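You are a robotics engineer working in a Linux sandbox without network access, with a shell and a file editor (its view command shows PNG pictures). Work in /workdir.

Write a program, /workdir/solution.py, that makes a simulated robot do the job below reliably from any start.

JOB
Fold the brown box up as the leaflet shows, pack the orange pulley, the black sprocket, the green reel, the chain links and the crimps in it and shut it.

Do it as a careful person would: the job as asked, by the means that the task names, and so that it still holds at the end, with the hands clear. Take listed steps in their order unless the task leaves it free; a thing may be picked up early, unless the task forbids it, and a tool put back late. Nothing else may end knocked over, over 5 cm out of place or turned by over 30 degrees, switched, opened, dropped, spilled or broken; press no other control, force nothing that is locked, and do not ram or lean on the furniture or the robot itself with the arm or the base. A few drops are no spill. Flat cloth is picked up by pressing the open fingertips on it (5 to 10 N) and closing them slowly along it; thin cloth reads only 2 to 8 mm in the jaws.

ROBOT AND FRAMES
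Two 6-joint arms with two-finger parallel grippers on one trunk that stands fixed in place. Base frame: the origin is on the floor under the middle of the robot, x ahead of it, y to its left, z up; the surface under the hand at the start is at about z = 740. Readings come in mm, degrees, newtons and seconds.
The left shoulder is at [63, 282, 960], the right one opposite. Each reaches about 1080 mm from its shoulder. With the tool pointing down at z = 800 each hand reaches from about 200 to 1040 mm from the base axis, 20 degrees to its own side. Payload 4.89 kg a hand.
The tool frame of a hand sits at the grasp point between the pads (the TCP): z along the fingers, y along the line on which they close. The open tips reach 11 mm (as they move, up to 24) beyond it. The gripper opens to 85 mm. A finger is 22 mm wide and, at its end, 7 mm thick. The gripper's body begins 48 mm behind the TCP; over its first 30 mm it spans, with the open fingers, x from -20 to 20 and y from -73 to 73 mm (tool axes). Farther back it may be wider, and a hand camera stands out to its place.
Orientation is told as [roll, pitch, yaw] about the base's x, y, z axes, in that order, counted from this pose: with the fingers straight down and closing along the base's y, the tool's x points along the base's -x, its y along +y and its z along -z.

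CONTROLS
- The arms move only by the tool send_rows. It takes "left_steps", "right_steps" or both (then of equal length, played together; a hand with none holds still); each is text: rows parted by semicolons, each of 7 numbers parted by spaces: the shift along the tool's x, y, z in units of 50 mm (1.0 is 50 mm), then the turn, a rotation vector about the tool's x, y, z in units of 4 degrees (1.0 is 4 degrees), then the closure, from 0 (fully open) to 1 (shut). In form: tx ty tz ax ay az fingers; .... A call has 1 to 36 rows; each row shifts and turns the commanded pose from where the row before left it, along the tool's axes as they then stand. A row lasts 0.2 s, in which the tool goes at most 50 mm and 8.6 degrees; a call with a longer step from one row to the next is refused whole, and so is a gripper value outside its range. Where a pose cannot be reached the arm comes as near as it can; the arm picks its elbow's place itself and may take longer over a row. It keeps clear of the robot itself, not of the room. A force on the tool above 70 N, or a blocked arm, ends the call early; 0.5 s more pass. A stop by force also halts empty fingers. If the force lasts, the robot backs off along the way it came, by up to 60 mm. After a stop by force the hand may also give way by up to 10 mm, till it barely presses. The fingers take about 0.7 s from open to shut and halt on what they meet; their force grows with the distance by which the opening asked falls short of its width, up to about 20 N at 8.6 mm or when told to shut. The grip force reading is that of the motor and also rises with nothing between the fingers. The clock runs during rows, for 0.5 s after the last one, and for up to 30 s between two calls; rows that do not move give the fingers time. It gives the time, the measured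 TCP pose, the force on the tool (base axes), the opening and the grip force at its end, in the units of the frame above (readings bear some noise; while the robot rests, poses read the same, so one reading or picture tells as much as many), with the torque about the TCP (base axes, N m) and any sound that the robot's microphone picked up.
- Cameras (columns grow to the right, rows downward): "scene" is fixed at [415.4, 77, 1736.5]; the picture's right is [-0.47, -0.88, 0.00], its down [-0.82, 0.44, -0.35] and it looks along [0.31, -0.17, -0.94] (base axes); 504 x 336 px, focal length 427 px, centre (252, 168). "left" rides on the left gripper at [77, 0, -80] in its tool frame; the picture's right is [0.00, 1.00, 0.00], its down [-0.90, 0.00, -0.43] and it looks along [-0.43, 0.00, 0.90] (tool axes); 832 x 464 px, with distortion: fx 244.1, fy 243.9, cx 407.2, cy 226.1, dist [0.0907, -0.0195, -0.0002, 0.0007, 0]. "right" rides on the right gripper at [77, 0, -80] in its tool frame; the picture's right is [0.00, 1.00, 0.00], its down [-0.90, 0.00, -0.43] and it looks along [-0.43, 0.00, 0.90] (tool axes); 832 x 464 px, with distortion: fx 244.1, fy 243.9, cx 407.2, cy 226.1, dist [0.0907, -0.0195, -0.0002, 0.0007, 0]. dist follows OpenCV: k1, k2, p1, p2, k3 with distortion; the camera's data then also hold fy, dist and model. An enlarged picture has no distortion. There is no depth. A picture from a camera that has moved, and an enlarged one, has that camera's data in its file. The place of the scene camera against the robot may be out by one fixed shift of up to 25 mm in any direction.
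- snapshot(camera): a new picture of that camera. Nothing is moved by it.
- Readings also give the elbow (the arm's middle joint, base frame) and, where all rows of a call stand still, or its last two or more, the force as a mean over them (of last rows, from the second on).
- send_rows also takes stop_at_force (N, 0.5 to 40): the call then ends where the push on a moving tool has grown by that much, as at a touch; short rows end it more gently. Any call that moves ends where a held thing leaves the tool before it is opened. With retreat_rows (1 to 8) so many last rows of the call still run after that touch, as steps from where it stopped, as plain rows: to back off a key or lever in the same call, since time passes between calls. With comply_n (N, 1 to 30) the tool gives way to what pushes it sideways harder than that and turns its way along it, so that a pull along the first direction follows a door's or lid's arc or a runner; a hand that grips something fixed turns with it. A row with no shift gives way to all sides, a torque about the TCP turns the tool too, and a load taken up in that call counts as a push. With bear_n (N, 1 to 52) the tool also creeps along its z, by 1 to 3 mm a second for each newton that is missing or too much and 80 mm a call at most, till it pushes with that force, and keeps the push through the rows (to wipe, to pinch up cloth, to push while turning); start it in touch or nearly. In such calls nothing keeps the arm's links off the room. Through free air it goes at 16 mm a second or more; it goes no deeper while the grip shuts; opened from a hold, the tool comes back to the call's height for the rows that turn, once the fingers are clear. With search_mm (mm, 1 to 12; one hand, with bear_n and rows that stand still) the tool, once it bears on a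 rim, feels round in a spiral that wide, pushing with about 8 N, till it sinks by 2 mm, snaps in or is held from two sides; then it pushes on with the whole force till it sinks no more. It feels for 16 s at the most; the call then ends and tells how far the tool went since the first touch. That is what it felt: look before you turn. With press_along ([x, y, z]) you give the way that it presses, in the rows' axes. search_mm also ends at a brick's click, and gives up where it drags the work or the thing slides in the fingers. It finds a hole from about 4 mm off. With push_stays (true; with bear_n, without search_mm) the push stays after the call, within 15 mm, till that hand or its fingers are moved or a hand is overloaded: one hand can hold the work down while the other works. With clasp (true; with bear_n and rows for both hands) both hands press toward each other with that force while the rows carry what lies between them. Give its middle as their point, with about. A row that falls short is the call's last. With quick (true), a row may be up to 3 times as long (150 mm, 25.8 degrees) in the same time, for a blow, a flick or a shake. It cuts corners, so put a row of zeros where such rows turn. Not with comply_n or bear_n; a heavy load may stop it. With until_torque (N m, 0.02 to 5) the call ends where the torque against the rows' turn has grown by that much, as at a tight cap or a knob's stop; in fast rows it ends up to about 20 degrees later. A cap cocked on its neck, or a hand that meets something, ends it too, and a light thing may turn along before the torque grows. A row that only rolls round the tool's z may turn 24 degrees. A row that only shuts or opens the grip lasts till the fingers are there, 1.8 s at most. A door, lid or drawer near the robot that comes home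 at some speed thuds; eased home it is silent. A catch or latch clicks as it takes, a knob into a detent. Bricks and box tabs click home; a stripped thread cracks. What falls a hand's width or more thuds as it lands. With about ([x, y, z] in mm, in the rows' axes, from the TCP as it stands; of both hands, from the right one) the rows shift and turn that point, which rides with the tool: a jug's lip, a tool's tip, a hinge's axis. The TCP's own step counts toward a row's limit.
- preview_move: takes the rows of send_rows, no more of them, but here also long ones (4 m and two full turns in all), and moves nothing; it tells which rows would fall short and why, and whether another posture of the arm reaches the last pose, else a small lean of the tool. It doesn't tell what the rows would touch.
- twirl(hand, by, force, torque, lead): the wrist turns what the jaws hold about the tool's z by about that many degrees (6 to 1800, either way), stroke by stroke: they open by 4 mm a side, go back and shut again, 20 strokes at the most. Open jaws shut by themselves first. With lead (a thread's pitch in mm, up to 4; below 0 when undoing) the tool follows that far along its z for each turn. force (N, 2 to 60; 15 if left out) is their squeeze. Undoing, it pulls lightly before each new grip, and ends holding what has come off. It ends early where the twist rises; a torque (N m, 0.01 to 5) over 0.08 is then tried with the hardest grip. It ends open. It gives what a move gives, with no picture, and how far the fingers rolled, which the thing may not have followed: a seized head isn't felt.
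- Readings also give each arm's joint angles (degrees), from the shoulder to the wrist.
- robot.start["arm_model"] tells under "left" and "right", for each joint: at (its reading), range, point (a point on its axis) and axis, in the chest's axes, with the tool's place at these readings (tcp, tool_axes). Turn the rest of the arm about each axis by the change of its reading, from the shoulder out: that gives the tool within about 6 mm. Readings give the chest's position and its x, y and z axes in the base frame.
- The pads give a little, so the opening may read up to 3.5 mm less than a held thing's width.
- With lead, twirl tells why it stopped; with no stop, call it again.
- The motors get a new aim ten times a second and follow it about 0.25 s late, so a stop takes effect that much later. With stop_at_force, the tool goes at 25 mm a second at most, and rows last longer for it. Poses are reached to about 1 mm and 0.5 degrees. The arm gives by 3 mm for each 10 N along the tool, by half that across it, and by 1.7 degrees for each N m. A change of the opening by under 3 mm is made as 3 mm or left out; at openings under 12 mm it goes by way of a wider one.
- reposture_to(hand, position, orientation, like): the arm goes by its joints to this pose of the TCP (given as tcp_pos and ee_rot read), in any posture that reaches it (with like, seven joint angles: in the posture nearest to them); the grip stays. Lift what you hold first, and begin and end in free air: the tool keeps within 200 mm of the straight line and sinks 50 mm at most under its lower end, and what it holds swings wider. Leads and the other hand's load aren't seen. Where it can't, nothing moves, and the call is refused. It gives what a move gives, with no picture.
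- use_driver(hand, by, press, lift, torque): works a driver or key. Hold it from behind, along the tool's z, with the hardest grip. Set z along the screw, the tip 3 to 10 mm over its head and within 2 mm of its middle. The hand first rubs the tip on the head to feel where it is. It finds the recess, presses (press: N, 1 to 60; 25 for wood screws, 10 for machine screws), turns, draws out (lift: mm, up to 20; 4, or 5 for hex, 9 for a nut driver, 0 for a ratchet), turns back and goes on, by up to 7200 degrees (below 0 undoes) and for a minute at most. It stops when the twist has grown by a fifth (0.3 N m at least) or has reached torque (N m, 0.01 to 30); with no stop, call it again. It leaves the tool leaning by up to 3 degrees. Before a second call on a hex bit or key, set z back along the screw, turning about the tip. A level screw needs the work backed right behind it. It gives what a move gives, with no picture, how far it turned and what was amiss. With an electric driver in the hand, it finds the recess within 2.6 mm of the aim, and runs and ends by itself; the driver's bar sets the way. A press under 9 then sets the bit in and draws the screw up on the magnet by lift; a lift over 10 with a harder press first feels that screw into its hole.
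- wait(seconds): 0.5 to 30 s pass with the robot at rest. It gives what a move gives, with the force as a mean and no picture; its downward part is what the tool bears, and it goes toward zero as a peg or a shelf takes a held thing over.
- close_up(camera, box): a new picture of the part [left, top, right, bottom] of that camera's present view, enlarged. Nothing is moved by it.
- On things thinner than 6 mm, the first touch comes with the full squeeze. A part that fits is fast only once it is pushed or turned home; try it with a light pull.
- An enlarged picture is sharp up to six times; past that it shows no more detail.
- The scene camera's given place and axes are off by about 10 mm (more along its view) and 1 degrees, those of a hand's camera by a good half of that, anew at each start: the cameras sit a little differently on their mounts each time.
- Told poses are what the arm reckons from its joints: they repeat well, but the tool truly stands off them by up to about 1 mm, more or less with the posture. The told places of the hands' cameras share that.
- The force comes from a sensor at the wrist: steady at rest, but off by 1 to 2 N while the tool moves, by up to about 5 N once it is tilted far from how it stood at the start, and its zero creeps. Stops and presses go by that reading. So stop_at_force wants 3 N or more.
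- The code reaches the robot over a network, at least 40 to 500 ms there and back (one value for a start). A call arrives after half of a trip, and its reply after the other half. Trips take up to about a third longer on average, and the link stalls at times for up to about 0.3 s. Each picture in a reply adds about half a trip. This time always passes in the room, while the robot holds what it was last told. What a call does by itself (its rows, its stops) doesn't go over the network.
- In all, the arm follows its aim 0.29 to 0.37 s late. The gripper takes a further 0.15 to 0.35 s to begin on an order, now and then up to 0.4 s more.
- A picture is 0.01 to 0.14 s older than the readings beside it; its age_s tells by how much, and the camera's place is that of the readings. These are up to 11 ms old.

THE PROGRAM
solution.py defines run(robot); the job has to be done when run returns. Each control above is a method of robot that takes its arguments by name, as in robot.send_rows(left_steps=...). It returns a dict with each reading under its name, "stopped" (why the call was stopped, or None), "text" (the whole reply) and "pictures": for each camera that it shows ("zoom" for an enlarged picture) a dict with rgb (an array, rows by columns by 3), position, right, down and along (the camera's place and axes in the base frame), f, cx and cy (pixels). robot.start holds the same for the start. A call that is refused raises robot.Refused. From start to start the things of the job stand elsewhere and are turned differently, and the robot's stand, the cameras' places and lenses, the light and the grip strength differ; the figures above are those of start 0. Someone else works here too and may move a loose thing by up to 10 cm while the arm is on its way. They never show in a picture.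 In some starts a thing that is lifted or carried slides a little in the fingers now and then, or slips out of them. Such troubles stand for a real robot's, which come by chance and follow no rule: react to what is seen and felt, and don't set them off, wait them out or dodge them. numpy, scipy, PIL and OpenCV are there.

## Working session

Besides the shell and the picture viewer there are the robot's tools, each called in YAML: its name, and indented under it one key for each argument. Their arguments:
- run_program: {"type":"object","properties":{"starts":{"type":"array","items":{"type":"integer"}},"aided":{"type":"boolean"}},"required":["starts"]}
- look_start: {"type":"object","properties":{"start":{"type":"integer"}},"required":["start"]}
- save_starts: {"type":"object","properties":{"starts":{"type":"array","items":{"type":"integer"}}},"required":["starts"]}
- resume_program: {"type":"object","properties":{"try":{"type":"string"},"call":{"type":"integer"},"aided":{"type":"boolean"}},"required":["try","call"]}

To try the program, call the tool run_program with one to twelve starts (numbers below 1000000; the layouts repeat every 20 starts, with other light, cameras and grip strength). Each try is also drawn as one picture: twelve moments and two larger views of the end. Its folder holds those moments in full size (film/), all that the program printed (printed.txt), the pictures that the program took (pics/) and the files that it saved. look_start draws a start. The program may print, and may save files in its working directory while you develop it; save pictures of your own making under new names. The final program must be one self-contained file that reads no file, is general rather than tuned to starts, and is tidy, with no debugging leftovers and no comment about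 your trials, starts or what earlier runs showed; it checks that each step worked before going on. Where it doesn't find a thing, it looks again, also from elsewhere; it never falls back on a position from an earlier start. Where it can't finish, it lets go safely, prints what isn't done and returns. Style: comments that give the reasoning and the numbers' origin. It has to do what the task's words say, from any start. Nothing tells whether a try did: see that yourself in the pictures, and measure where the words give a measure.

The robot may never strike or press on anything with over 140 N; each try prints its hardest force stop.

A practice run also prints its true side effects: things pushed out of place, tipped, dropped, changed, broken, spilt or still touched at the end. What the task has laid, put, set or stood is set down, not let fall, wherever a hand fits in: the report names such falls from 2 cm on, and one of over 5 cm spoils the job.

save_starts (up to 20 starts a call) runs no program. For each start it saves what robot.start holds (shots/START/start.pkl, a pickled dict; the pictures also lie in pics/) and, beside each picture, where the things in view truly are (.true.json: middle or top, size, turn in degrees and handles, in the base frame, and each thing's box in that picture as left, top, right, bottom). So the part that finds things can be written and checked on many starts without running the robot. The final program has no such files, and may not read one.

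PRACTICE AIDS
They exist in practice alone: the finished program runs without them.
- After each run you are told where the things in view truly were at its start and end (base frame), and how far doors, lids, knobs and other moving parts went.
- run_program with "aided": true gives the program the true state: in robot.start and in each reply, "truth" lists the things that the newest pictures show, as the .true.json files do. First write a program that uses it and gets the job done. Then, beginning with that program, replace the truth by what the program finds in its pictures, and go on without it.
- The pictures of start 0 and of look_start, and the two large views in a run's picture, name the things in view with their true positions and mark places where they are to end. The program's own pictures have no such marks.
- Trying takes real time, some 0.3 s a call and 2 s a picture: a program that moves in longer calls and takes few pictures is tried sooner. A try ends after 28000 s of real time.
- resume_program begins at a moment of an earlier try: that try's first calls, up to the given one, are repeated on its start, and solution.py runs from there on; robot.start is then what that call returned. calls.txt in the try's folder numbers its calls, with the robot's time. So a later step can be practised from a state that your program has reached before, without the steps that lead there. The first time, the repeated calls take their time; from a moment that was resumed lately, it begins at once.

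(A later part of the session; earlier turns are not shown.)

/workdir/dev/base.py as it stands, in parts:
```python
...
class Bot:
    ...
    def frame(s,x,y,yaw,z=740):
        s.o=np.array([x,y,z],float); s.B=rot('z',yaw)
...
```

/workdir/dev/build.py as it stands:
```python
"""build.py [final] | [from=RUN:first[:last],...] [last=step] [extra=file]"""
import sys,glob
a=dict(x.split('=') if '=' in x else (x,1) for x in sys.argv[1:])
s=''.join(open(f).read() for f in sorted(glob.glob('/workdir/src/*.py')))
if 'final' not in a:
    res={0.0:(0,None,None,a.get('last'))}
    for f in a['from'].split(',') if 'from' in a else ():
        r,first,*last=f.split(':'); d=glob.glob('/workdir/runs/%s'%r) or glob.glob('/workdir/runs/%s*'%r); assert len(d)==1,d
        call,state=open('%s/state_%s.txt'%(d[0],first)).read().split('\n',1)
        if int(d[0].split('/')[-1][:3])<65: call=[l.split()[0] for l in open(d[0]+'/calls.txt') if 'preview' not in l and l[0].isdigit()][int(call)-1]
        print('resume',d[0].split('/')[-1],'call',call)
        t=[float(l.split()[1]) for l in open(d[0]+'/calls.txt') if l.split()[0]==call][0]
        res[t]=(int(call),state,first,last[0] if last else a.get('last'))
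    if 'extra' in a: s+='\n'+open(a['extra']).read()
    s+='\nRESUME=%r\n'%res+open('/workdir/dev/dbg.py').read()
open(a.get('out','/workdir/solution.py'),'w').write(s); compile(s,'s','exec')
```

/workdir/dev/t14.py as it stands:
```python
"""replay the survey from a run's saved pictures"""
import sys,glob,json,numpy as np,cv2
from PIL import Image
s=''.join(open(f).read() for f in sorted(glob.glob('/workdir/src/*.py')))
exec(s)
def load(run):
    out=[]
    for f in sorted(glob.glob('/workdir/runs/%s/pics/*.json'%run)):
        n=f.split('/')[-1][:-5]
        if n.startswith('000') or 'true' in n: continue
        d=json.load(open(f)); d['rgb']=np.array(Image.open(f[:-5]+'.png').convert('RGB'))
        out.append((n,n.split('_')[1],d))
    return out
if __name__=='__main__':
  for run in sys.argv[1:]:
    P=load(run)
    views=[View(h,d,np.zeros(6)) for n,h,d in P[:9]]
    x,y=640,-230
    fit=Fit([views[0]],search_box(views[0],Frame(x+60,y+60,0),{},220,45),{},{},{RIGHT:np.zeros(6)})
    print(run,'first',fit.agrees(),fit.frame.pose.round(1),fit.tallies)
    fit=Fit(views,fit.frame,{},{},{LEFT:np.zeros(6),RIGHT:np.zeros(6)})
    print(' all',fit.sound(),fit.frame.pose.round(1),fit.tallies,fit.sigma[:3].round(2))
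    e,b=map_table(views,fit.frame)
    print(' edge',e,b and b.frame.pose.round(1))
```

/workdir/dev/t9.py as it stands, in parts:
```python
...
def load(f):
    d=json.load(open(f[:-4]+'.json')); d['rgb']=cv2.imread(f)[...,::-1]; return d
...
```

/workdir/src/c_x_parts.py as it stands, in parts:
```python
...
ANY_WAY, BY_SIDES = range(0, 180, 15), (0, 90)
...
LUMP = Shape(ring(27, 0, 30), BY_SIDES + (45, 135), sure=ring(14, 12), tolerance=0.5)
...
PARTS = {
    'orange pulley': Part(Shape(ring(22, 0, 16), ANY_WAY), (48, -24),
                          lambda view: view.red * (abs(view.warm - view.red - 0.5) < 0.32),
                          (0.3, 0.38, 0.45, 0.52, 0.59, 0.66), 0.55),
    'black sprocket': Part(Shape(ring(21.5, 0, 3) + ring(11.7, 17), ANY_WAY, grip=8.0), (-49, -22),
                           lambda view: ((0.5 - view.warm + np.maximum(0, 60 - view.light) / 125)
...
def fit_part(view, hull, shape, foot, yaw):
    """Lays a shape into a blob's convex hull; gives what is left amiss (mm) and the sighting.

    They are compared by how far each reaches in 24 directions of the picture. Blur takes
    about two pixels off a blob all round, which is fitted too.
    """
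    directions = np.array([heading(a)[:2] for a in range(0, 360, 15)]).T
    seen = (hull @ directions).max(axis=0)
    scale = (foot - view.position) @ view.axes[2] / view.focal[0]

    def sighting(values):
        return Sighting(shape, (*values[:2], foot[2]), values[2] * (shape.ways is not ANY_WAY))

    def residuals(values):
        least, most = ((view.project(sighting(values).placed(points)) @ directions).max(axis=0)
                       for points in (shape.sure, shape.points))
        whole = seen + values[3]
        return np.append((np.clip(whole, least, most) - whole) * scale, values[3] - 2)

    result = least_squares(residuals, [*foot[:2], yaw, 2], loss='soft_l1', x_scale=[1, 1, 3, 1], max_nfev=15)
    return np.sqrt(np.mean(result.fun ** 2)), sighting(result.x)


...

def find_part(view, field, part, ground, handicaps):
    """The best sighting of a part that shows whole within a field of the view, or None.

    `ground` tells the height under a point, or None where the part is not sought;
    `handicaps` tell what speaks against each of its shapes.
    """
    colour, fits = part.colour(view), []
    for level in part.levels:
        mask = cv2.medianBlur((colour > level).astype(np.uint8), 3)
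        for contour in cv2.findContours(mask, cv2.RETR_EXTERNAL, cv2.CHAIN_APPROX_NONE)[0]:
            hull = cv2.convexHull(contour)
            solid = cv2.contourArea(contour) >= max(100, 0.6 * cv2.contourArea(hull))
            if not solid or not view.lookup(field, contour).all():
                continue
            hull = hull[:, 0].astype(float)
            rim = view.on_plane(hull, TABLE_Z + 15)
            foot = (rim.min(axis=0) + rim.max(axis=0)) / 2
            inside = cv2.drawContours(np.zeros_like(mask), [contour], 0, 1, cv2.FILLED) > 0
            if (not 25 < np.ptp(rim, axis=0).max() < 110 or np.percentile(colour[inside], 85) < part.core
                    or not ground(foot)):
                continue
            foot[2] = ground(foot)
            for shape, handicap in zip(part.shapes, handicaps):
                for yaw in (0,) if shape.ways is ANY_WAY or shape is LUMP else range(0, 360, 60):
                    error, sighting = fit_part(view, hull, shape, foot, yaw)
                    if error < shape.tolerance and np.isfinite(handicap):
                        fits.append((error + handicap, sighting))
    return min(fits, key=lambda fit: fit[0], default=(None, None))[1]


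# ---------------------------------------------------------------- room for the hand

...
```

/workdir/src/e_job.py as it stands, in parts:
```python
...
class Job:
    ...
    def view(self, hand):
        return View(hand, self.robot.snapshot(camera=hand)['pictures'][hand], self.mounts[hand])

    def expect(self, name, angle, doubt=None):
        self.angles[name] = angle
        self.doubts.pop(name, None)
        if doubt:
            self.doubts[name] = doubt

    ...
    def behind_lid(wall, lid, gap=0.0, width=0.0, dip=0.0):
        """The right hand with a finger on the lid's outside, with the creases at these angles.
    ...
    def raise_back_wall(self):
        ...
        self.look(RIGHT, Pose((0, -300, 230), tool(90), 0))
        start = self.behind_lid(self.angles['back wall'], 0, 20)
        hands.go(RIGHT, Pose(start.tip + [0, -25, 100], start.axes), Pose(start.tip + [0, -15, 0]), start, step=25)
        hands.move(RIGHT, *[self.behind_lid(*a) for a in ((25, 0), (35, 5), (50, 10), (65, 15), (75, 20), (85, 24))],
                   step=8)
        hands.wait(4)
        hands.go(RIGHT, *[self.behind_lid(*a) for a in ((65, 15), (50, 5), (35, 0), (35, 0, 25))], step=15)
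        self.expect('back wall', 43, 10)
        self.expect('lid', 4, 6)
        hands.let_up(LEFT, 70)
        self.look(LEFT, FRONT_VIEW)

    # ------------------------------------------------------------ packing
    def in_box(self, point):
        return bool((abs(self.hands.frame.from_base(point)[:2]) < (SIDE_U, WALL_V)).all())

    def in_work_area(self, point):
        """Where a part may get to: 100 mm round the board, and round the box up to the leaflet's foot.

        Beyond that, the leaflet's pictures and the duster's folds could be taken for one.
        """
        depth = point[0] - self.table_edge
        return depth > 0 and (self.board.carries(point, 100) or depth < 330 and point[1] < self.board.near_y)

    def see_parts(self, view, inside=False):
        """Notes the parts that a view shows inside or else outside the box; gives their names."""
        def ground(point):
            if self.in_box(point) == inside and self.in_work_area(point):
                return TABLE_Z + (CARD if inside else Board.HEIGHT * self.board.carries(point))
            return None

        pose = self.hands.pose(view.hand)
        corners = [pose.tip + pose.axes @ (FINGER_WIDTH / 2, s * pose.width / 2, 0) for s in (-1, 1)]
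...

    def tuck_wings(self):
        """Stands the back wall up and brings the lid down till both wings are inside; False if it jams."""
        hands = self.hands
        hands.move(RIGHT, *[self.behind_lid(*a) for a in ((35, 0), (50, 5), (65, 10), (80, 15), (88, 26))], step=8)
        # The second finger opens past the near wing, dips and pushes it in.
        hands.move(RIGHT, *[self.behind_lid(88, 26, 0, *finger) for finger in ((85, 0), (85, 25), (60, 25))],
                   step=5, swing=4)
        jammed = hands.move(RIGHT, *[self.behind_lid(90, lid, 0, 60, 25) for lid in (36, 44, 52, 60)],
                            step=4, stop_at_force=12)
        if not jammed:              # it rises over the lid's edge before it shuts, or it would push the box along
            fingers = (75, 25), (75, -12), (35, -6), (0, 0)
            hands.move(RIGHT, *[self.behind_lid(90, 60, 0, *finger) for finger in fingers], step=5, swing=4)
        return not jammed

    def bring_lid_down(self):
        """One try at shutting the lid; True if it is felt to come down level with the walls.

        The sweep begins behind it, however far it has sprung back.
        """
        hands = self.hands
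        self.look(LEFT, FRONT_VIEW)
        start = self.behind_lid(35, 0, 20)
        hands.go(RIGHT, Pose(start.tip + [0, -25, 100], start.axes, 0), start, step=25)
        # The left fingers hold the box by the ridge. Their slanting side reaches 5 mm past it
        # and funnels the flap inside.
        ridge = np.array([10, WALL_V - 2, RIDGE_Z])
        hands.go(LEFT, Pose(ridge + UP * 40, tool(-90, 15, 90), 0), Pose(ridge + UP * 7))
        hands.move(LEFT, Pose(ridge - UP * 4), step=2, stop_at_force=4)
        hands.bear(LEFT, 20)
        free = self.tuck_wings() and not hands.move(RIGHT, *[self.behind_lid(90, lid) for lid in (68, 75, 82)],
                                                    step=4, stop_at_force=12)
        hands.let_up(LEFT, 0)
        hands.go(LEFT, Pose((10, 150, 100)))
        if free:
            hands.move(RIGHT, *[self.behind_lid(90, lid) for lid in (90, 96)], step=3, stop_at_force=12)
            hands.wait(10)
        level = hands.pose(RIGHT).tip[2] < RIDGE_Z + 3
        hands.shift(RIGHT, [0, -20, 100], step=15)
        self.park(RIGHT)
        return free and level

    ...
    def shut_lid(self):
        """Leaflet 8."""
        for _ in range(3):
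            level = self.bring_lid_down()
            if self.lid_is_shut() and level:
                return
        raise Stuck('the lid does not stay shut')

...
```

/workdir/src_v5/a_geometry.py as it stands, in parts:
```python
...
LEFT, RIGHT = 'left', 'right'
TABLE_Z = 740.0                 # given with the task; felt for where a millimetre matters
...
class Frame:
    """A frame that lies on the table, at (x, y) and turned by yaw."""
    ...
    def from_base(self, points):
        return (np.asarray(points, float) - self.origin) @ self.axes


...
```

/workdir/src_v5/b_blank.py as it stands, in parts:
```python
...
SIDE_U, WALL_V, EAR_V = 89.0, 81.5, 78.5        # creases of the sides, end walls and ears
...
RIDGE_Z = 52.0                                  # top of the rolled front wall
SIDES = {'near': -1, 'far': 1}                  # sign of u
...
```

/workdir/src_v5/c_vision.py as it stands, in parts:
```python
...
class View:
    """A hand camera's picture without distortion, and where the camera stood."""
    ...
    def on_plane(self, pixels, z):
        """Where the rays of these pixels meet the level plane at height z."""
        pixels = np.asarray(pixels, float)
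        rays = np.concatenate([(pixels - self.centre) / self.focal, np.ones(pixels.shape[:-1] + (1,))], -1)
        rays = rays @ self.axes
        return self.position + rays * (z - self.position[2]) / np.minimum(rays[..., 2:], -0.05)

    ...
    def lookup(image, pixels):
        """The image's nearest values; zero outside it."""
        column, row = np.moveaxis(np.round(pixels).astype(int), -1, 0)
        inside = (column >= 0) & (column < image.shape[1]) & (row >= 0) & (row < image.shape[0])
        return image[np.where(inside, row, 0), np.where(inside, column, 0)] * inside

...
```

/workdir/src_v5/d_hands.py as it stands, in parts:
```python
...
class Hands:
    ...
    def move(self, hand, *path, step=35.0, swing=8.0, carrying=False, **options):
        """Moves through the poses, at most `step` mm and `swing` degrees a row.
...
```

View /workdir/dev/m.png

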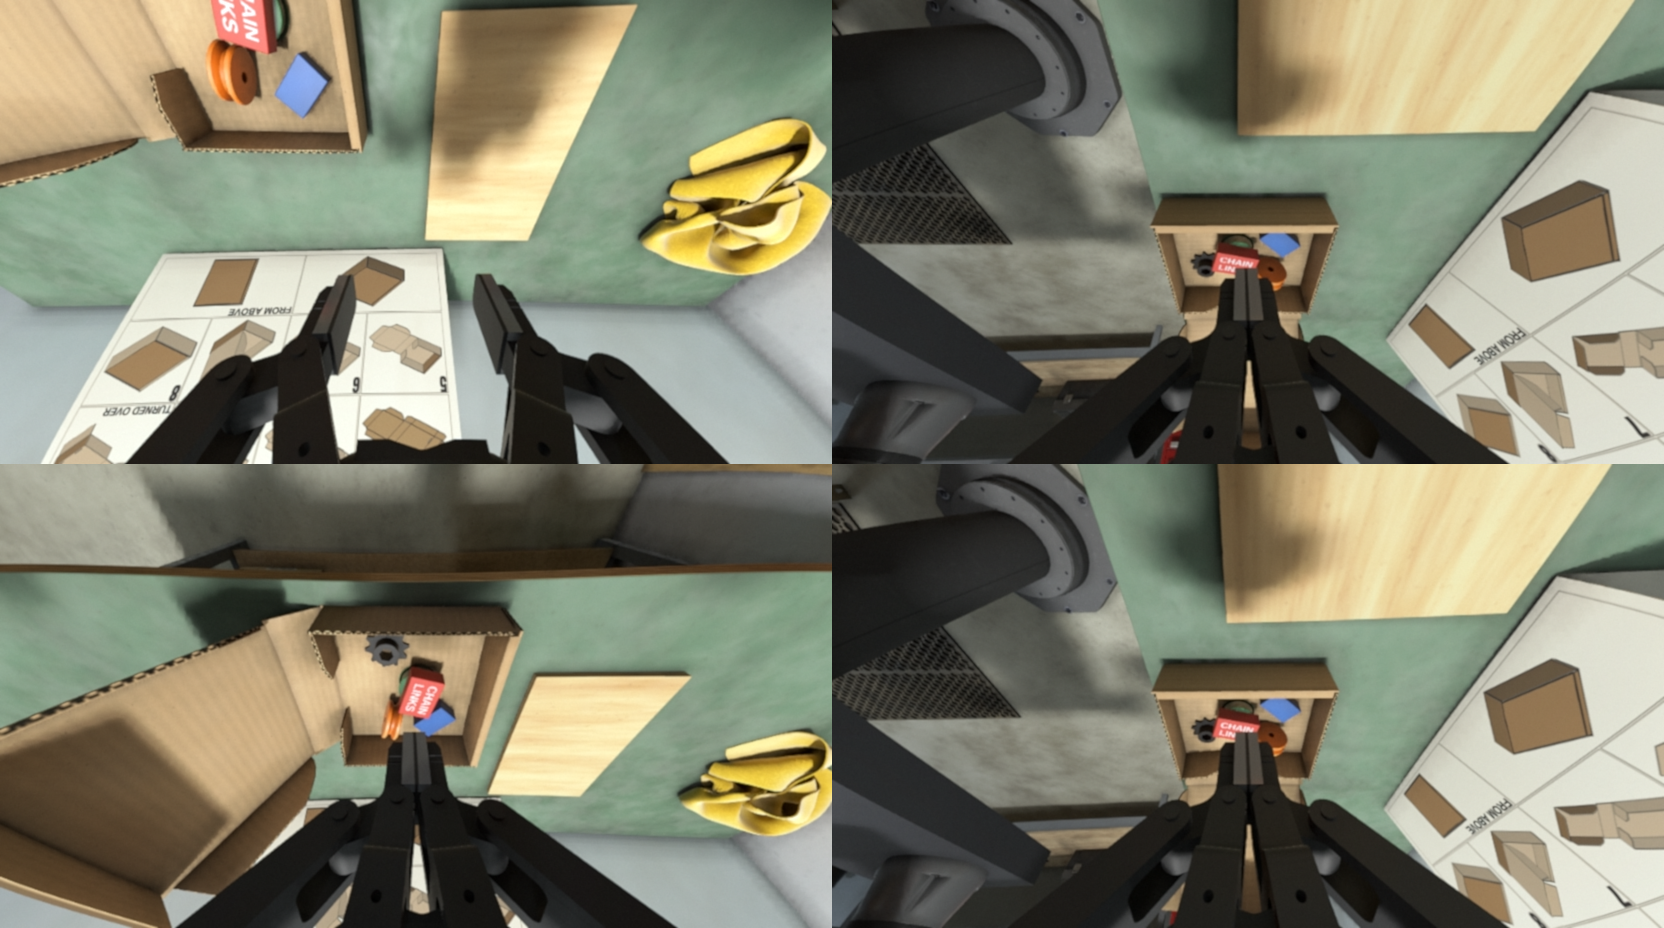

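```bash
cd /workdir; grep -nE " (ns|fs|nbe|fbe|nw|fw)=" runs/085_start311/trace.txt | awk -F: '$1>150' | sed -E 's/\| .* g [0-9]+ /| /' | cut -c1-170 | tail -50; awk '$1>=531 && $1<=556' runs/085_start311/trace.txt | grep -E "tuck_w" | cut -c1-210; grep -E "shut_lid|== pack" -A1 runs/085_start311/printed.txt | head; cat runs/085_start311/state_shut_lid.txt | grep -oE "'angles':\{[^}]*\}"
```

```text
152:180 t477 crease:1097 lift_edge:1080 | fw=3 
153:181 t482 crease:1097 lift_edge:1083 | fw=46 
154:182 t484 crease:1097 lift_edge:1087 | fw=19 
155:183 t490 fold_up:1110 crease:1103 | fw=147 
157:185 t502 fold_up:1110 crease:1105 | fw=88 
178:210 t571 raise_back_wall:1319 | fw=90 
182:214 t586 raise_back_wall:1323 | fw=88 
296:392 t930 transfer:1550 grasp:1502 | ns=92 ['stopped in row 11 (left hand): the force on the tool changed']
297:393 t932 let_go:1510 release:847 | nbe=89 
383:519 t1187 bring_lid_down:1617 tuck_wings:1593 | nw=81 
384:520 t1191 bring_lid_down:1617 tuck_wings:1595 | fw=90 nw=85 lid=41 ['stopped in row 16 (right hand): the force on the tool change']
386:522 t1195 shut_lid:1646 bring_lid_down:1620 | nbe=94 
387:523 t1196 shut_lid:1646 bring_lid_down:1625 | BOX[640.9 -79.6  -0.3] nw=67 lid=28 ['stopped in row 4 (right hand): the held thing left the tool;']
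388:524 t1198 shut_lid:1646 bring_lid_down:1625 | nw=66 
398:536 t1246 bring_lid_down:1617 tuck_wings:1593 | nw=81 
399:537 t1250 bring_lid_down:1617 tuck_wings:1595 | nw=85 lid=41 ['stopped in row 16 (right hand): the force on the tool change']
402:540 t1255 shut_lid:1646 bring_lid_down:1625 | BOX[649.  -64.2  -2.8] nw=67 lid=29 ['stopped in row 4 (right hand): the held thing left the tool;']
403:541 t1257 shut_lid:1646 bring_lid_down:1625 | nw=66 
413:553 t1305 bring_lid_down:1617 tuck_wings:1593 | nw=79 
414:554 t1309 bring_lid_down:1617 tuck_wings:1595 | BOX[650.9 -63.7  -2.9] nw=83 lid=41 ['stopped in row 16 (right hand): the force on the tool change']
417:557 t1314 shut_lid:1646 bring_lid_down:1620 | nw=81 
418:558 t1316 shut_lid:1646 bring_lid_down:1625 | BOX[659.3 -46.1  -6. ] nw=66 
535 t1242 bring_lid_down:1617 tuck_wings:1591 | r tip [-31.6 -41.4 164.7] aim [-31.  -41.4 163.8] F [-0.4 -0.5 -0.1] w 0.0 g 32 lid=29 
536 t1246 bring_lid_down:1617 tuck_wings:1593 | r tip [-59.8 -35.8 154.3] aim [-58.3 -35.1 152.9] F [-3.3 -0.3 -0.2] w 60.8 g 1 nw=81 
537 t1250 bring_lid_down:1617 tuck_wings:1595 | r tip [-58.4   4.3 132.5] aim [-58.3  28.5 101.1] F [-2.1 -2.2  1.9] w 61.6 g 4 nw=85 lid=41 ['stopped in row 16 (right hand): the force on the tool change']
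552 t1300 bring_lid_down:1617 tuck_wings:1591 | r tip [-31.7 -41.8 164.8] aim [-31.  -41.4 163.8] F [ 0.1 -0.9 -0.1] w 0.0 g 32 lid=29 
553 t1305 bring_lid_down:1617 tuck_wings:1593 | r tip [-59.5 -35.9 154.4] aim [-58.3 -35.1 152.9] F [-2.6 -1.1 -0.6] w 60.8 g 1 nw=79 
554 t1309 bring_lid_down:1617 tuck_wings:1595 | r tip [-58.7   4.3 132.4] aim [-58.3  28.5 101.1] F [-3.  -2.8  3.2] w 61.2 g 3 BOX[650.9 -63.7  -2.9] nw=83 lid=41 ['stopped in row 16 (right hand): the force on
== pack call 224 t 617
    227 out pull(35,268,10) e0.7 spro(74,187,10) e0.3 reel(119,266,10) e0.9 link(165,186,10) e1.5 y0 crim(212,266,10) e2.5 y-2
--
== shut_lid call 511 t 1158
  513 l (143, 0) [632.5 -98.8   0.8] err [-0.5  1.   0. ] 
   > 523 ['shut_lid:1646', 'bring_lid_down:1625'] stopped in row 4 (right hand): the held thing left the tool; the commanded pose is now the
  528 l (138, 5) [640.1 -80.2  -0.4] err [-1.  -0.4  0.2] nw 88/66 nbe 78/94 lid -5/18
--
   > 540 ['shut_lid:1646', 'bring_lid_down:1625'] stopped in row 4 (right hand): the held thing left the tool; the commanded pose is now the
  545 l (128, 6) [648.5 -63.9  -3.2] err [-0.4 -0.7  0.3] nw 88/66 nbe 78/94 lid -2/19
'angles':{'near side':89,'far side':89,'far back ear':96.09894788156402,'near back ear':77.42467173248923,'far front ear':90,'near front ear':90,'front wall':89.5,'ridge':82,'inner wall':97,'near wing':63.080686690632746,'far wing':89.42093114716819,'flap':82.81136996187968,'back wall':42.583508650944246,'lid':3.6847910236180623}
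```

```bash
cd /workdir; cat > dev/t35.py <<'EOF'
"""true angles just before shut_lid, and the force while tucking"""
import sys,glob,pickle,re,numpy as np
for d in sorted(glob.glob('/workdir/runs/07[5-9]_*')+glob.glob('/workdir/runs/08[1-9]_*')+glob.glob('/workdir/runs/09*')):
    try: L=pickle.load(open(d+'/log.pkl','rb')); n0=int(open(d+'/state_shut_lid.txt').readline())
    except Exception as e: continue
    A={}
    for l in L:
        if l['n']<=n0+2:
            for t in l['truth']:
                if 'now' in t: A[t['name'][10:]]=t['now']
    T=[l for l in open(d+'/trace.txt') if 'tuck_wings' in l]
    if not T: continue
    print(d[14:].ljust(14),' '.join('%s %.1f'%(k2,A.get(k,0)) for k,k2 in (('right side','ns'),('left side','fs'),('right back ear','nbe'),('left back ear','fbe'),('right lid wing','nw'),('left lid wing','fw'),('lid flap','fl'))),'|',re.search(r'tip \[.*?\]',T[1]).group(0),re.search(r' g \d+ *(.*)',T[1]).group(1).strip()[:12],'|',re.search(r'F \[.*?\]',T[2]).group(0),re.search(r' g \d+ *(.*)',T[2]).group(1).strip()[:28])
EOF
python3 dev/t35.py
```

```text
082_start17    ns 88.7 fs 88.7 nbe 93.1 fbe 94.7 nw 65.7 fw 87.4 fl 84.9 | tip [-59.9 -35.6 154.3] nw=80 | F [ 0.2 -1.4 -1.2] nw=87 lid=58
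083_start300   ns 88.7 fs 88.7 nbe 92.3 fbe 94.4 nw 65.5 fw 86.7 fl 83.9 | tip [-59.9 -35.9 153.8] nw=83 | F [-0.9 -1.5  0.7] nw=88 lid=58
083_start301   ns 88.7 fs 88.7 nbe 92.4 fbe 94.8 nw 64.8 fw 87.2 fl 84.1 | tip [-59.3 -35.7 154.6] nw=83 | F [-1.6 -2.6  0.9] nw=87 lid=58
083_start304   ns 88.7 fs 88.7 nbe 92.6 fbe 93.3 nw 65.3 fw 86.8 fl 84.5 | tip [-60.3 -35.7 153.9] nw=79 | F [ 0.3 -0.7  0.1] nw=86 lid=58
083_start307   ns 88.7 fs 88.7 nbe 92.5 fbe 92.2 nw 65.6 fw 86.9 fl 83.8 | tip [-59.5 -35.7 154.2] nw=81 | F [ 1.3 -1.6  1.2] BOX[533.9 -48.1   2.6] nw=86
084_start303   ns 88.7 fs 88.7 nbe 92.6 fbe 92.3 nw 65.5 fw 86.3 fl 83.5 | tip [-59.9 -35.5 154. ] nw=77 | F [ 0.1 -1.5  0.4] nw=86 lid=58
084_start308   ns 88.8 fs 88.8 nbe 92.5 fbe 92.6 nw 65.0 fw 87.9 fl 83.7 | tip [-59.5 -35.7 153.8] nw=80 | F [-0.2 -0.5  0. ] nw=87 lid=57
084_start310   ns 88.9 fs 89.0 nbe 94.3 fbe 94.2 nw 65.5 fw 87.8 fl 85.6 | tip [-59.3 -35.4 153.2] nw=84 | F [-4.1 -1.4  0.3] nw=88 lid=58
084_start312   ns 88.8 fs 88.9 nbe 92.5 fbe 94.6 nw 65.5 fw 88.1 fl 84.9 | tip [-60.  -35.3 154.3] nw=82 | F [-1.3 -1.5  1.1] nw=88 lid=58
085_start306   ns 89.2 fs 89.3 nbe 95.0 fbe 93.7 nw 65.7 fw 87.1 fl 84.8 | tip [-59.9 -36.4 154.3] nw=83 | F [-2.7 -2.   0.1] nw=88 lid=58
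085_start309   ns 88.7 fs 88.7 nbe 92.0 fbe 95.3 nw 65.4 fw 88.5 fl 84.5 | tip [-59.7 -36.  154.5] nw=79 | F [2.5 0.  1.2] nw=86 lid=58
085_start311   ns 91.6 fs 88.7 nbe 88.8 fbe 92.3 nw 65.5 fw 87.9 fl 84.1 | tip [-59.7 -36.1 153.9] nw=81 | F [-1.3 -3.3  1.7] fw=90 nw=85 lid=41 ['stopped
085_start313   ns 90.0 fs 89.9 nbe 92.7 fbe 93.3 nw 64.6 fw 86.9 fl 84.5 | tip [-60.  -36.1 154.9] nw=78 | F [-2.8 -4.   1. ] nw=80 lid=41 ['stopped in ro
085_start315   ns 88.8 fs 89.0 nbe 92.1 fbe 92.7 nw 65.2 fw 87.0 fl 83.6 | tip [-59.7 -35.9 154.7] nw=79 | F [-0.8 -0.9  0.8] nw=87 lid=58
085_start316   ns 89.0 fs 89.0 nbe 92.6 fbe 93.0 nw 65.5 fw 88.2 fl 83.7 | tip [-59.5 -36.2 154.7] BOX[533.1 -4 | F [-0.2  0.   0.4] nw=87 lid=58
085_start318   ns 89.0 fs 89.1 nbe 92.3 fbe 92.5 nw 64.6 fw 87.5 fl 84.6 | tip [-59.8 -35.7 154.1] nw=84 | F [-1.4 -5.3  0.7] nw=88 lid=58
```

```bash
cd /workdir; python3 - <<'EOF'
p='/workdir/src/e_job.py'; s=open(p).read()
def rep(a,b):
    global s
    assert s.count(a)==1,a
    s=s.replace(a,b)
rep('''        self.expect('lid', 4, 6)
''','''        self.expect('lid', 4, 6)
        for name in SIDES:          # by now they have sprung back to this; against the wall they hardly show
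            self.expect(name + ' back ear', 93)
''')
a=s.index("    def tuck_wings"); b=s.index("    def bring_lid_down")
s=s[:a]+'''    def tuck_wings(self, opening):
        """Stands the back wall up and brings the lid down till both wings are inside; False if it jams.

        The second finger opens past the near wing, dips and pushes it in, by closing to `opening`.
        """
        hands = self.hands
        hands.move(RIGHT, *[self.behind_lid(*a) for a in ((35, 0), (50, 5), (65, 10), (80, 15), (88, 26))], step=8)
        hands.move(RIGHT, *[self.behind_lid(88, 26, 0, *finger) for finger in ((85, 0), (85, 25), (opening, 25))],
                   step=5, swing=4)
        jammed = hands.move(RIGHT, *[self.behind_lid(90, lid, 0, opening, 25) for lid in (36, 44, 52, 60)],
                            step=4, stop_at_force=12)
        # It rises over the lid's edge before it shuts, or it would push the box along.
        hands.move(RIGHT, *[self.behind_lid(90, 30 if jammed else 60, 0, *finger)
                            for finger in ((75, 25), (75, -12), (35, -6), (0, 0))], step=5, swing=4)
        return not jammed

'''+s[b:]
rep("def bring_lid_down(self):","def bring_lid_down(self, opening):")
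rep('''        free = self.tuck_wings() and not hands.move(RIGHT, *[self.behind_lid(90, lid) for lid in (68, 75, 82)],
                                                    step=4, stop_at_force=12)''','''        free = self.tuck_wings(opening) and not hands.move(RIGHT, *[self.behind_lid(90, lid) for lid in (68, 75, 82)],
                                                           step=4, stop_at_force=12)''')
rep('''        """Leaflet 8."""
        for _ in range(3):
            level = self.bring_lid_down()
''','''        """Leaflet 8. A side that leans in catches its wing, so each try pushes the wing farther."""
        for opening in (58, 55, 52):
            level = self.bring_lid_down(opening)
''')
open(p,'w').write(s)
EOF
python3 dev/build.py from=085_start311:shut_lid,085_start313:shut_lid
```

```text
resume 085_start311 call 511
resume 085_start313 call 466
```

resume_program:
  try: "085_start311"
  call: 511
  aided: true

```text
start 311: the program ran to its end; ended at 1309 s after 40 calls; force stops 0; side effects: none; picture: runs/086_start311/film.png
truly, at the start (base frame, mm): brown box middle [716.0, -173.0, 741.0], turned 179.0 degrees; orange pulley middle [665.0, 170.0, 758.0], turned -90.0 degrees; brown box inside top [716.0, -175.0, 743.0], turned 179.0 degrees; black sprocket middle [705.0, 90.0, 758.0], turned -90.0 degrees; green reel middle [750.0, 170.0, 759.0], turned -90.0 degrees; chain links middle [795.0, 90.0, 759.0], turned -90.0 degrees; crimps middle [840.0, 170.0, 759.0], turned -90.0 degrees; brown box right side middle [603.0, -171.0, 741.0], turned to 0.0 degrees (shut 90.0, open 0.0); brown box right back ear middle [601.0, -276.0, 741.0], turned to 0.0 degrees (shut 90.0, open 0.0); brown box back wall middle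 [714.0, -279.0, 741.0], turned to -0.0 degrees (shut 90.0, open 0.0); brown box right front ear middle [605.0, -64.0, 741.0], turned to -0.0 degrees (shut 90.0, open 0.0); brown box right lid wing middle [609.0, -381.0, 741.0], turned to 0.0 degrees (shut 90.0, open 0.0); brown box front wall middle [718.0, -68.0, 741.0], turned to -0.0 degrees (shut 90.0, open 0.0); brown box lid middle [712.0, -380.0, 741.0], turned to 0.0 degrees (shut 90.0, open 0.0); brown box left side middle [830.0, -175.0, 741.0], turned to 0.0 degrees (shut 90.0, open 0.0); brown box left back ear middle [827.0, -281.0, 741.0], turned to 0.0 degrees (shut 90.0, open 0.0)
truly, at the end (base frame, mm): brown box lid middle [637.0, -106.0, 787.0], turned to 91.2 degrees (shut 90.0, open 0.0); brown box wall top middle [635.0, -23.0, 790.0], turned to 81.0 degrees (shut 90.0, open 0.0); brown box right lid wing middle [552.0, -105.0, 769.0], turned to 87.9 degrees (shut 90.0, open 0.0); brown box right side middle [548.0, -103.0, 766.0], turned to 90.4 degrees (shut 90.0, open 0.0); brown box inner wall middle [635.0, -27.0, 767.0], turned to 98.1 degrees (shut 90.0, open 0.0); brown box lid flap middle [636.0, -30.0, 765.0], turned to 89.1 degrees (shut 90.0, open 0.0); brown box front wall middle [635.0, -19.0, 766.0], turned to 89.5 degrees (shut 90.0, open 0.0); brown box back wall middle [639.0, -183.0, 766.0], turned to 90.5 degrees (shut 90.0, open 0.0); brown box left side middle [726.0, -99.0, 766.0], turned to 89.4 degrees (shut 90.0, open 0.0); goods board middle [750.0, 130.0, 745.0], turned -90.0 degrees; box leaflet middle [970.0, -126.0, 885.0], turned -89.0 degrees
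truly, parts that move: brown box right side turns from 90 (shut) to 0 (open) degrees: 0 at the start, -0.2 to 138.6 on the way, 90.4 at the end; brown box right back ear turns from 90 (shut) to 0 (open) degrees: 0 at the start, -8.5 to 172 on the way, 93.3 at the end; brown box back wall turns from 90 (shut) to 0 (open) degrees: -0 at the start, -0.1 to 90.5 on the way, 90.5 at the end; brown box right front ear turns from 90 (shut) to 0 (open) degrees: -0 at the start, -8.5 to 164.4 on the way, 89.6 at the end; brown box right lid wing turns from 90 (shut) to 0 (open) degrees: 0 at the start, 0 to 112 on the way, 87.9 at the end; brown box front wall turns from 90 (shut) to 0 (open) degrees: -0 at the start, -0 to 90.5 on the way, 89.5 at the end; brown box lid turns from 90 (shut) to 0 (open) degrees: 0 at the start, -2.4 to 91.2 on the way, 91.2 at the end; brown box left side turns from 90 (shut) to 0 (open) degrees: 0 at the start, 0 to 140 on the way, 89.4 at the end
```

```bash
cd /workdir; cat runs/086_start311/printed.txt | cut -c1-200; cut -c1-220 runs/086_start311/trace.txt
```

```text
== shut_lid call 511 t 0
  513 l (145, 0) [632.4 -98.8   0.6] err [-0.6  1.  -0.2] ridge 82/81 flap 83/84 fw 90/90 iw 97/98 ffe 90/90 nfe 90/90 nw 65/66 lid 3/4 ns 89/92
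  528 l (126, 7) [ 633.5 -100.1    0.9] err [-0.5 -0.3  0.2] nbe 78/93 nw 88/66
  530 l (141, 0) [633.4 -98.5   0.6] err [-0.6  1.3 -0.2] lid 22/16
  548 l (249, 0) [ 636.8 -101.5    1.4] err [-0.1 -0.4  0.2] nw 88/88 lid 88/91 flap 88/89 nbe 82/93
The box is folded, packed and shut.
  551 end [ 636.8 -101.5    1.4] err [-0.1 -0.4  0.2] nbe 82/93
calls 551 t 1308.4 cpu 2
                                                                                                                                                                                                        
512 t1162 bring_lid_down:1612 look:920 | l tip [ -0.4 128.9 149.9] aim [ -0. 130. 150.] F [-0.2  0.6 -0.5] w 0.0 g 34 BOX[633.  -99.8   0.8] ridge=81 flap=84 fw=90 iw=98 ffe=90 nfe=90 nw=66 lid=4 ns=92 
514 t1167 shut_lid:1650 bring_lid_down:1614 | r tip [ -31.1 -259.1   73.8] aim [ -31.  -258.7   73.1] F [-0.3 -0.3  1. ] w 0.0 g 33 fw=88 
515 t1169 shut_lid:1650 bring_lid_down:1618 | l tip [10.  79.3 59.3] aim [10.  79.5 59. ] F [-0.9  0.4  1. ] w 0.0 g 33 fs=89 
516 t1171 shut_lid:1650 bring_lid_down:1619 | l tip [ 9.9 79.4 51. ] aim [10.  79.5 48. ] F [ 0.8  0.1 -0.2] w 0.0 g 31  ['stopped in row 6 (left hand): the force on the tool changed ']
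517 t1175 bring_lid_down:1620 bear:830 | l tip [10.  78.6 50.8] aim [ 9.9 79.4 51. ] F [-4.9  1.9 20.2] w 0.0 g 32  
518 t1183 bring_lid_down:1621 tuck_wings:1596 | r tip [-31.4 -42.  164.8] aim [-31.  -41.4 163.8] F [ 0.1 -1.6  0. ] w 0.0 g 32 lid=22 
519 t1187 bring_lid_down:1621 tuck_wings:1597 | r tip [-58.6 -35.7 153.8] aim [-57.2 -35.1 152.9] F [-3.4 -0.1  1.8] w 58.3 g 2 nw=87 
520 t1191 bring_lid_down:1621 tuck_wings:1599 | r tip [-58.2   3.8 131.7] aim [-57.2  28.5 101.1] F [-2.9 -3.3  1.7] w 59.2 g 4 lid=41 ['stopped in row 16 (right hand): the force on the tool change']
521 t1197 bring_lid_down:1621 tuck_wings:1602 | r tip [-30.4 -27.  158.3] aim [-31.  -27.2 158.3] F [-0.5 -0.4 -0.3] w 0.0 g 31 lid=30 nw=66 
522 t1199 bring_lid_down:1623 let_up:839 | l tip [10.4 78.7 65.3] aim [10.9 79.  75.7] F [-0.1 -0.8 -1.2] w 0.0 g 34  
523 t1201 shut_lid:1650 bring_lid_down:1624 | l tip [  9.9 150.2 100.3] aim [ 10. 150. 100.] F [ 0.2 -0.   0.4] w 0.0 g 34  
524 t1203 shut_lid:1650 bring_lid_down:1629 | r tip [-29.3 -46.2 257.6] aim [-31.  -47.2 258.3] F [-0.1  0.  -1. ] w 0.0 g 32  
525 t1207 bring_lid_down:1630 park:979 | r tip [-118.5 -260.8  219.6] aim [-120. -260.  220.] F [ 0.1  0.6 -0.1] w 0.0 g 32  
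526 t1218 shut_lid:1651 lid_is_shut:1636 | l tip [ 10.  150.4 100.4] aim [  9.9 150.2 100.3] F [0.  0.3 0.2] w 0.0 g 34 r tip [-118.5 -260.7  219.6] aim [-118.5 -260.8  219.6] F [ 0.3 -0.   0.2] w 0.0 g 32  
527 t1221 gauge:933 look:920 | l tip [-59.8  19.9 139.2] aim [-60.  20. 140.] F [ 0.7 -0.3 -0.2] w 0.0 g 34 nbe=93 
529 t1226 bring_lid_down:1612 look:920 | l tip [ -0.2 130.8 150.4] aim [  0. 130. 150.] F [-0.9  0.   0.4] w 0.0 g 34 lid=16 
531 t1231 shut_lid:1650 bring_lid_down:1614 | r tip [ -31.9 -258.5   73.3] aim [ -31.  -258.7   73.1] F [ 0.5 -0.6  1.1] w 0.0 g 31  
532 t1233 shut_lid:1650 bring_lid_down:1618 | l tip [10.2 79.4 59.2] aim [10.  79.5 59. ] F [ 0.5  1.  -0.1] w 0.0 g 34  
533 t1235 shut_lid:1650 bring_lid_down:1619 | l tip [10.1 79.3 51.1] aim [10.  79.5 48. ] F [ 0.1 -0.9  2. ] w 0.0 g 32  ['stopped in row 6 (left hand): the force on the tool changed ']
534 t1239 bring_lid_down:1620 bear:830 | l tip [10.1 78.3 50.7] aim [10.1 79.3 51.1] F [-3.9  0.4 19.8] w 0.0 g 32  
535 t1247 bring_lid_down:1621 tuck_wings:1596 | r tip [-30.8 -42.2 164.4] aim [-31.  -41.4 163.8] F [-0.3 -1.2 -0.5] w 0.0 g 32 lid=27 
536 t1252 bring_lid_down:1621 tuck_wings:1597 | r tip [-56.8 -35.4 154.1] aim [-55.5 -35.1 152.9] F [-4.5 -1.1  0. ] w 55.6 g 2 BOX[ 636.1 -100.7    1.6] nw=90 
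537 t1257 bring_lid_down:1621 tuck_wings:1599 | r tip [-56.   26.1 102.3] aim [-55.5  28.5 101.1] F [-3.2 -3.5  1. ] w 55.9 g 2 nw=95 lid=58 
538 t1262 bring_lid_down:1621 tuck_wings:1602 | r tip [-31.1  21.2 113.6] aim [-31.   22.3 111.9] F [-1.1 -0.6 -0.1] w 0.0 g 34 nw=88 
539 t1265 shut_lid:1650 bring_lid_down:1621 | r tip [-30.7  35.5  74.6] aim [-31.   37.2  72.7] F [-0.8 -1.7  2.1] w 0.0 g 32 flap=103 lid=80 
540 t1267 bring_lid_down:1623 let_up:839 | l tip [10.3 79.4 65.4] aim [11.6 78.5 75.7] F [ 0.4  0.5 -1. ] w 0.0 g 32 flap=96 
541 t1269 shut_lid:1650 bring_lid_down:1624 | l tip [  9.  149.5  99.9] aim [ 10. 150. 100.] F [-0.6 -1.4  0.8] w 0.0 g 34  
542 t1272 shut_lid:1650 bring_lid_down:1626 | r tip [-30.4  37.9  52.6] aim [-31.   39.4  45.6] F [0.7 0.4 2.1] w 0.0 g 32 lid=91 flap=89 ['stopped in row 10 (right hand): the force on the tool change']
543 t1283 shut_lid:1650 bring_lid_down:1627 | l tip [  9.  149.4  99.8] aim [  9.  149.5  99.9] F [-0.2  0.1 -0.2] w 0.0 g 34 r tip [-30.4  37.9  52.6] aim [-30.4  37.9  52.6] F [-0.1  0.3  1.7] w 0.0 g 32  
544 t1286 shut_lid:1650 bring_lid_down:1629 | r tip [-30.3  17.9 151.9] aim [-30.4  17.9 152.6] F [ 0.1 -0.4 -0.9] w 0.0 g 34  
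545 t1289 bring_lid_down:1630 park:979 | r tip [-119.6 -260.8  218.8] aim [-120. -260.  220.] F [-0.2  1.  -0.1] w 0.0 g 34  
546 t1300 shut_lid:1651 lid_is_shut:1636 | l tip [  9.  149.3  99.8] aim [  9.  149.5  99.9] F [ 0.7  0.4 -0.2] w 0.0 g 34 r tip [-119.6 -260.7  218.8] aim [-119.6 -260.8  218.8] F [ 0.1 -0.   0.1] w 0.0 g 33  
547 t1304 gauge:933 look:920 | l tip [-60.   20.1 140.4] aim [-60.  20. 140.] F [ 0.3  0.5 -0.2] w 0.0 g 34  
549 t1306 withdraw:1664 let_up:839 | l tip [-63.   24.2 184.6] aim [-63.   24.2 185. ] F [-1.1 -0.9 -0.1] w 0.0 g 34  
550 t1308 withdraw:1664 let_up:839 | r tip [-126.9 -255.3  243.8] aim [-126.9 -255.6  243.8] F [-0.1 -0.2 -0.8] w 0.0 g 33  
```

```bash
cd /workdir; cat dev/t32.py; python3 - <<'EOF'
def rep(a,b):
    global s
    assert s.count(a)==1,a
    s=s.replace(a,b)
p='/workdir/src/c_x_parts.py'; s=open(p).read()
a=s.index("def find_part"); b=s.index("# ---------------------------------------------------------------- room for the hand")
s=s[:a]+'''def blobs(view, field, part):
    """The convex hulls of the solid patches of a part's colour that show whole within a field of the view."""
    colour = part.colour(view)
    for level in part.levels:
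        mask = cv2.medianBlur((colour > level).astype(np.uint8), 3)
        for contour in cv2.findContours(mask, cv2.RETR_EXTERNAL, cv2.CHAIN_APPROX_NONE)[0]:
            hull = cv2.convexHull(contour)
            solid = cv2.contourArea(contour) >= max(100, 0.6 * cv2.contourArea(hull))
            if solid and view.lookup(field, contour).all():
                inside = cv2.drawContours(np.zeros_like(mask), [contour], 0, 1, cv2.FILLED) > 0
                if np.percentile(colour[inside], 85) >= part.core:
                    yield hull[:, 0].astype(float)


def find_part(view, field, part, ground, handicaps):
    """The best sighting of a part within a field of the view, or None.

    `ground` tells the height under a point, or None where the part is not sought;
    `handicaps` tell what speaks against each of its shapes.
    """
    fits = []
    for hull in blobs(view, field, part):
        # After a slip it may also lie flat on the front wall's ridge.
        for level, tallest in ((TABLE_Z, np.inf), (TABLE_Z + RIDGE_Z, 20)):
            rim = view.on_plane(hull, level + 15)
            foot = (rim.min(axis=0) + rim.max(axis=0)) / 2
            if not 25 < np.ptp(rim, axis=0).max() < 110 or not ground(foot):
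                continue
            foot[2] = ground(foot)
            for shape, handicap in zip(part.shapes, handicaps):
                for yaw in (0,) if shape.ways is ANY_WAY or shape is LUMP else range(0, 360, 60):
                    error, sighting = fit_part(view, hull, shape, foot, yaw)
                    if error < shape.tolerance and shape.height < tallest and np.isfinite(handicap):
                        fits.append((error + handicap, sighting))
    return min(fits, key=lambda fit: fit[0], default=(None, None))[1]


'''+s[b:]
open(p,'w').write(s)
p='/workdir/src/e_job.py'; s=open(p).read()
rep('''        def ground(point):
            if self.in_box(point) == inside and self.in_work_area(point):
''','''        def ground(point):
            u, v, z = self.hands.frame.from_base(point)
            if z > RIDGE_Z:
                return TABLE_Z + RIDGE_Z if not inside and abs(u) < SIDE_U and abs(v - EAR_V) < 12 else None
            if self.in_box(point) == inside and self.in_work_area(point):
''')
open(p,'w').write(s)
EOF
cat > dev/t36.py <<'EOF'
"""see_parts on all logged left views of the packing: ridge hits and errors"""
import sys,pickle,re; sys.path.insert(0,'/workdir/dev')
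from t14 import *
from multiprocessing import Pool
def one(run):
    out=[]; d='/workdir/runs/'+run
    L=pickle.load(open(d+'/log.pkl','rb')); st=open(d+'/state_pack.txt').read(); n0=int(st.split('\n')[0])
    try: n1=int(open(d+'/state_shut_lid.txt').readline())
    except: n1=1e9
    class R: start=dict(left_ee_rot=[0,0,0],right_ee_rot=[0,0,0],left_tcp_pos=[0,0,0],right_tcp_pos=[0,0,0],left_width=60,right_width=0)
    job=Job(R()); job.table_edge=float(re.search(r"'table_edge':([\d.]+)",st).group(1)); job.board=eval(re.search(r"Board\(Frame\(.*?\)\)",st).group(0))
    for l in L:
        if not n0<l['n']<=n1 or l['hand']!=LEFT: continue
        p=l['pic']; v=View(LEFT,p,l['mounts'][LEFT]); job.hands.frame=Frame(*l['frame'])
        ax=np.array([p['right'],p['down'],p['along']]); C=np.array([[0,1,0],[-.9,0,-.43],[-.43,0,.9]]); C/=np.linalg.norm(C,axis=1)[:,None]
        T=ax.T@C; pos=np.array(p['position'])-T@[77,0,-80]; job.hands.tcp=lambda hand:(pos,T)
        Tr={t['name']:t for t in l['truth']}
        for n in job.see_parts(v):
            s=job.sightings[n]; t=Tr.get(n); e=np.linalg.norm(s.foot[:2]-t['centre'][:2]) if t else -1
            if s.foot[2]>780 or (t and t['centre'][2]>785 and e>0): out.append('%s %d %s k%d %s e%.1f truez %s'%(run,l['n'],n,PARTS[n].shapes.index(s.shape),job.hands.frame.from_base(s.foot).round(),e,t and t['centre'][2]))
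    return out
if __name__=='__main__':
    with Pool(4) as P:
        for o in P.imap(one,sys.argv[1:]): print('\n'.join(o[:14]), '(%d)'%len(o))
EOF
nproc; time python3 dev/t36.py 085_start314 084_start302 085_start306 085_start309 085_start311 085_start313 085_start315 085_start316 084_start310 084_start308 084_start306 084_start311
```

```text
"""benchmark of one part's detection on logged packing views: t32.py part runs..."""
import sys,pickle; sys.path.insert(0,'/workdir/dev')
from t14 import *
from multiprocessing import Pool
np.set_printoptions(precision=0,suppress=True,linewidth=200)
C=np.array([[0,1,0],[-.9,0,-.43],[-.43,0,.9]]); C/=np.linalg.norm(C,axis=1)[:,None]
name=sys.argv[1].replace('_',' '); part=PARTS[name]
base=lambda view,k,l0:(0.5-view.warm+k*np.maximum(0,l0-view.light))*(view.red>0.08)*(view.light<150)*view.filled
VAR={} if 'spro' in name else {'now':part.colour}
if 'spro' in name: VAR.update({'old':lambda v:base(v,0,0),'a':lambda v:base(v,.012,50),'b':lambda v:base(v,.008,60)})
def one(d):
    res={k:[0,0,0,[],[]] for k in VAR}
    for l in pickle.load(open(d+'/log.pkl','rb')):
        if l['hand']!=LEFT or l['angles'].get('back wall',0)<35 or l['angles'].get('lid',0)>20: continue
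        F=Frame(*l['frame']); v=View(LEFT,l['pic'],l['mounts'][LEFT]); T=v.told_axes.T@C; tcp=v.told_position-T@[77,0,-80]
        field=open_field(v,[tcp+T@(11,s*20,20) for s in(-1,1)])
        tr={t['name']:t for t in l['truth']}; t=tr.get(name)
        if t and t['centre'][2]>790: continue
        b=Board(Frame(F.pose[0]+117,F.pose[1]+230,0))
        inb=lambda p:(abs(F.from_base(p)[:2])<(SIDE_U,WALL_V)).all()
        ground=lambda p:(743. if inb(p) else 740.+10*b.carries(p)) if F.pose[0]-100<p[0]<F.pose[0]+330 and p[1]<F.pose[1]+400 else None
        vis=bool(t) and v.lookup(field,v.project(np.array(ring(24,-8,8))+t['centre'])).all()
        for k,c in VAR.items():
            part.colour=c; s=find_part(v,field,part,ground,part.handicaps()); r=res[k]
            e=s and t and np.linalg.norm(s.foot[:2]-t['centre'][:2])
            if s and t and e<12: r[0]+=1; r[4].append(e)
            elif s: r[2]+=1; r[3].append('%d:%s'%(l['n'],F.from_base(s.foot)[:2]))
            elif vis: r[1]+=1
    return d[-3:]+' '+' | '.join('%s hit %d miss %d false %d e %.1f %s'%(k,*r[:3],np.mean(r[4] or [0]),' '.join(r[3][:3])) for k,r in res.items())
with Pool(2) as p:
    for r in p.imap(one,[d for a in sys.argv[2:] for d in sorted(glob.glob('runs/%s*'%a))]): print(r,flush=True)
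2
085_start314 300 black sprocket k0 [11. 77. 52.] e0.5 truez 800.0
085_start314 304 black sprocket k0 [10. 76. 52.] e0.8 truez 800.0
085_start314 308 black sprocket k0 [11. 78. 52.] e1.3 truez 800.0
085_start314 312 black sprocket k0 [ 9. 77. 52.] e1.5 truez 800.0
085_start314 318 black sprocket k0 [11. 77. 52.] e0.4 truez 800.0
085_start314 322 black sprocket k0 [10. 76. 52.] e0.7 truez 800.0
085_start314 324 black sprocket k0 [11. 78. 52.] e1.2 truez 800.0
085_start314 326 black sprocket k0 [11. 77. 52.] e0.5 truez 800.0
085_start314 328 black sprocket k0 [11. 77. 52.] e0.8 truez 800.0
085_start314 332 orange pulley k0 [56. 58. 52.] e82.0 truez 751.0
085_start314 336 black sprocket k0 [11. 76. 52.] e0.5 truez 800.0
085_start314 340 black sprocket k0 [10. 76. 52.] e0.6 truez 800.0
085_start314 344 black sprocket k0 [10. 77. 52.] e0.9 truez 800.0
085_start314 352 black sprocket k0 [11. 77. 52.] e0.5 truez 800.0 (44)
084_start302 389 chain links k0 [76. 69. 52.] e1.2 truez 801.0
084_start302 393 chain links k0 [77. 71. 52.] e1.1 truez 801.0
084_start302 398 chain links k0 [76. 69. 52.] e1.1 truez 801.0
084_start302 402 chain links k0 [77. 70. 52.] e0.7 truez 801.0
084_start302 406 chain links k0 [76. 69. 52.] e1.3 truez 801.0
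084_start302 412 chain links k0 [76. 70. 52.] e1.0 truez 801.0
084_start302 418 chain links k0 [76. 69. 52.] e1.2 truez 801.0
084_start302 424 chain links k0 [76. 70. 52.] e0.5 truez 801.0
084_start302 429 chain links k0 [76. 68. 52.] e1.6 truez 801.0
084_start302 433 chain links k0 [77. 70. 52.] e0.9 truez 801.0
084_start302 438 chain links k0 [76. 69. 52.] e1.1 truez 801.0
084_start302 442 chain links k0 [77. 71. 52.] e1.3 truez 801.0
084_start302 447 chain links k0 [77. 68. 52.] e1.4 truez 801.0
084_start302 451 chain links k0 [76. 70. 52.] e0.8 truez 801.0 (19)
 (0)
 (0)
 (0)
 (0)
 (0)
 (0)
 (0)
 (0)
 (0)
 (0)
real	4m49.236s
user	8m52.016s
sys	0m4.060s
```

```bash
cd /workdir; cat > dev/t37.py <<'EOF'
import sys; sys.path.insert(0,'/workdir/dev')
import t14
from t36 import *
_f=t14.fit_part; best={}
def fit_part(view,hull,shape,foot,yaw):
    e,s=_f(view,hull,shape,foot,yaw)
    if foot[2]>780 and shape.height<20 and e<2.2:
        n=[k for k,p in PARTS.items() if shape in p.shapes][0]; k=(id(view),n); 
        if e<best.get(k,(9,))[0]: best[k]=(e,s.foot.round(),view)
    return e,s
t14.fit_part=fit_part
for r in sys.argv[1:]:
    best.clear(); one(r); print(r,' '.join('%s:%.1f'%(k[1][:3],v[0]) for k,v in best.items()))
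EOF
python3 dev/t37.py 085_start314 & python3 dev/t37.py 084_start302; wait
```

```text
084_start302 bla:1.7 cha:0.6 cha:0.7 cha:0.5 cha:0.6 cha:0.6 cha:0.5 cha:0.5 cha:0.8 cha:0.5 cha:0.8 cha:0.5 cha:0.7 cha:0.6 cha:0.7 cha:0.5 cha:0.5 cha:0.6 cha:0.8 cha:0.5
085_start314 bla:0.6 bla:0.6 bla:0.9 bla:0.8 bla:0.5 bla:0.7 bla:0.7 bla:0.6 bla:0.6 ora:1.4 bla:0.5 bla:0.6 bla:0.7 bla:0.6 bla:0.6 bla:0.6 bla:0.8 bla:0.6 bla:0.5 bla:0.6 bla:0.6 bla:0.5 bla:0.9 bla:0.6 bla:0.6 bla:0.7 bla:0.8 bla:0.6 bla:0.7 bla:0.6 bla:0.5 bla:0.5 ora:1.5 bla:0.5 bla:0.5 bla:0.8 bla:0.6 bla:0.6 bla:0.6 bla:0.8 bla:0.6 bla:0.5 bla:0.5 bla:0.7
```

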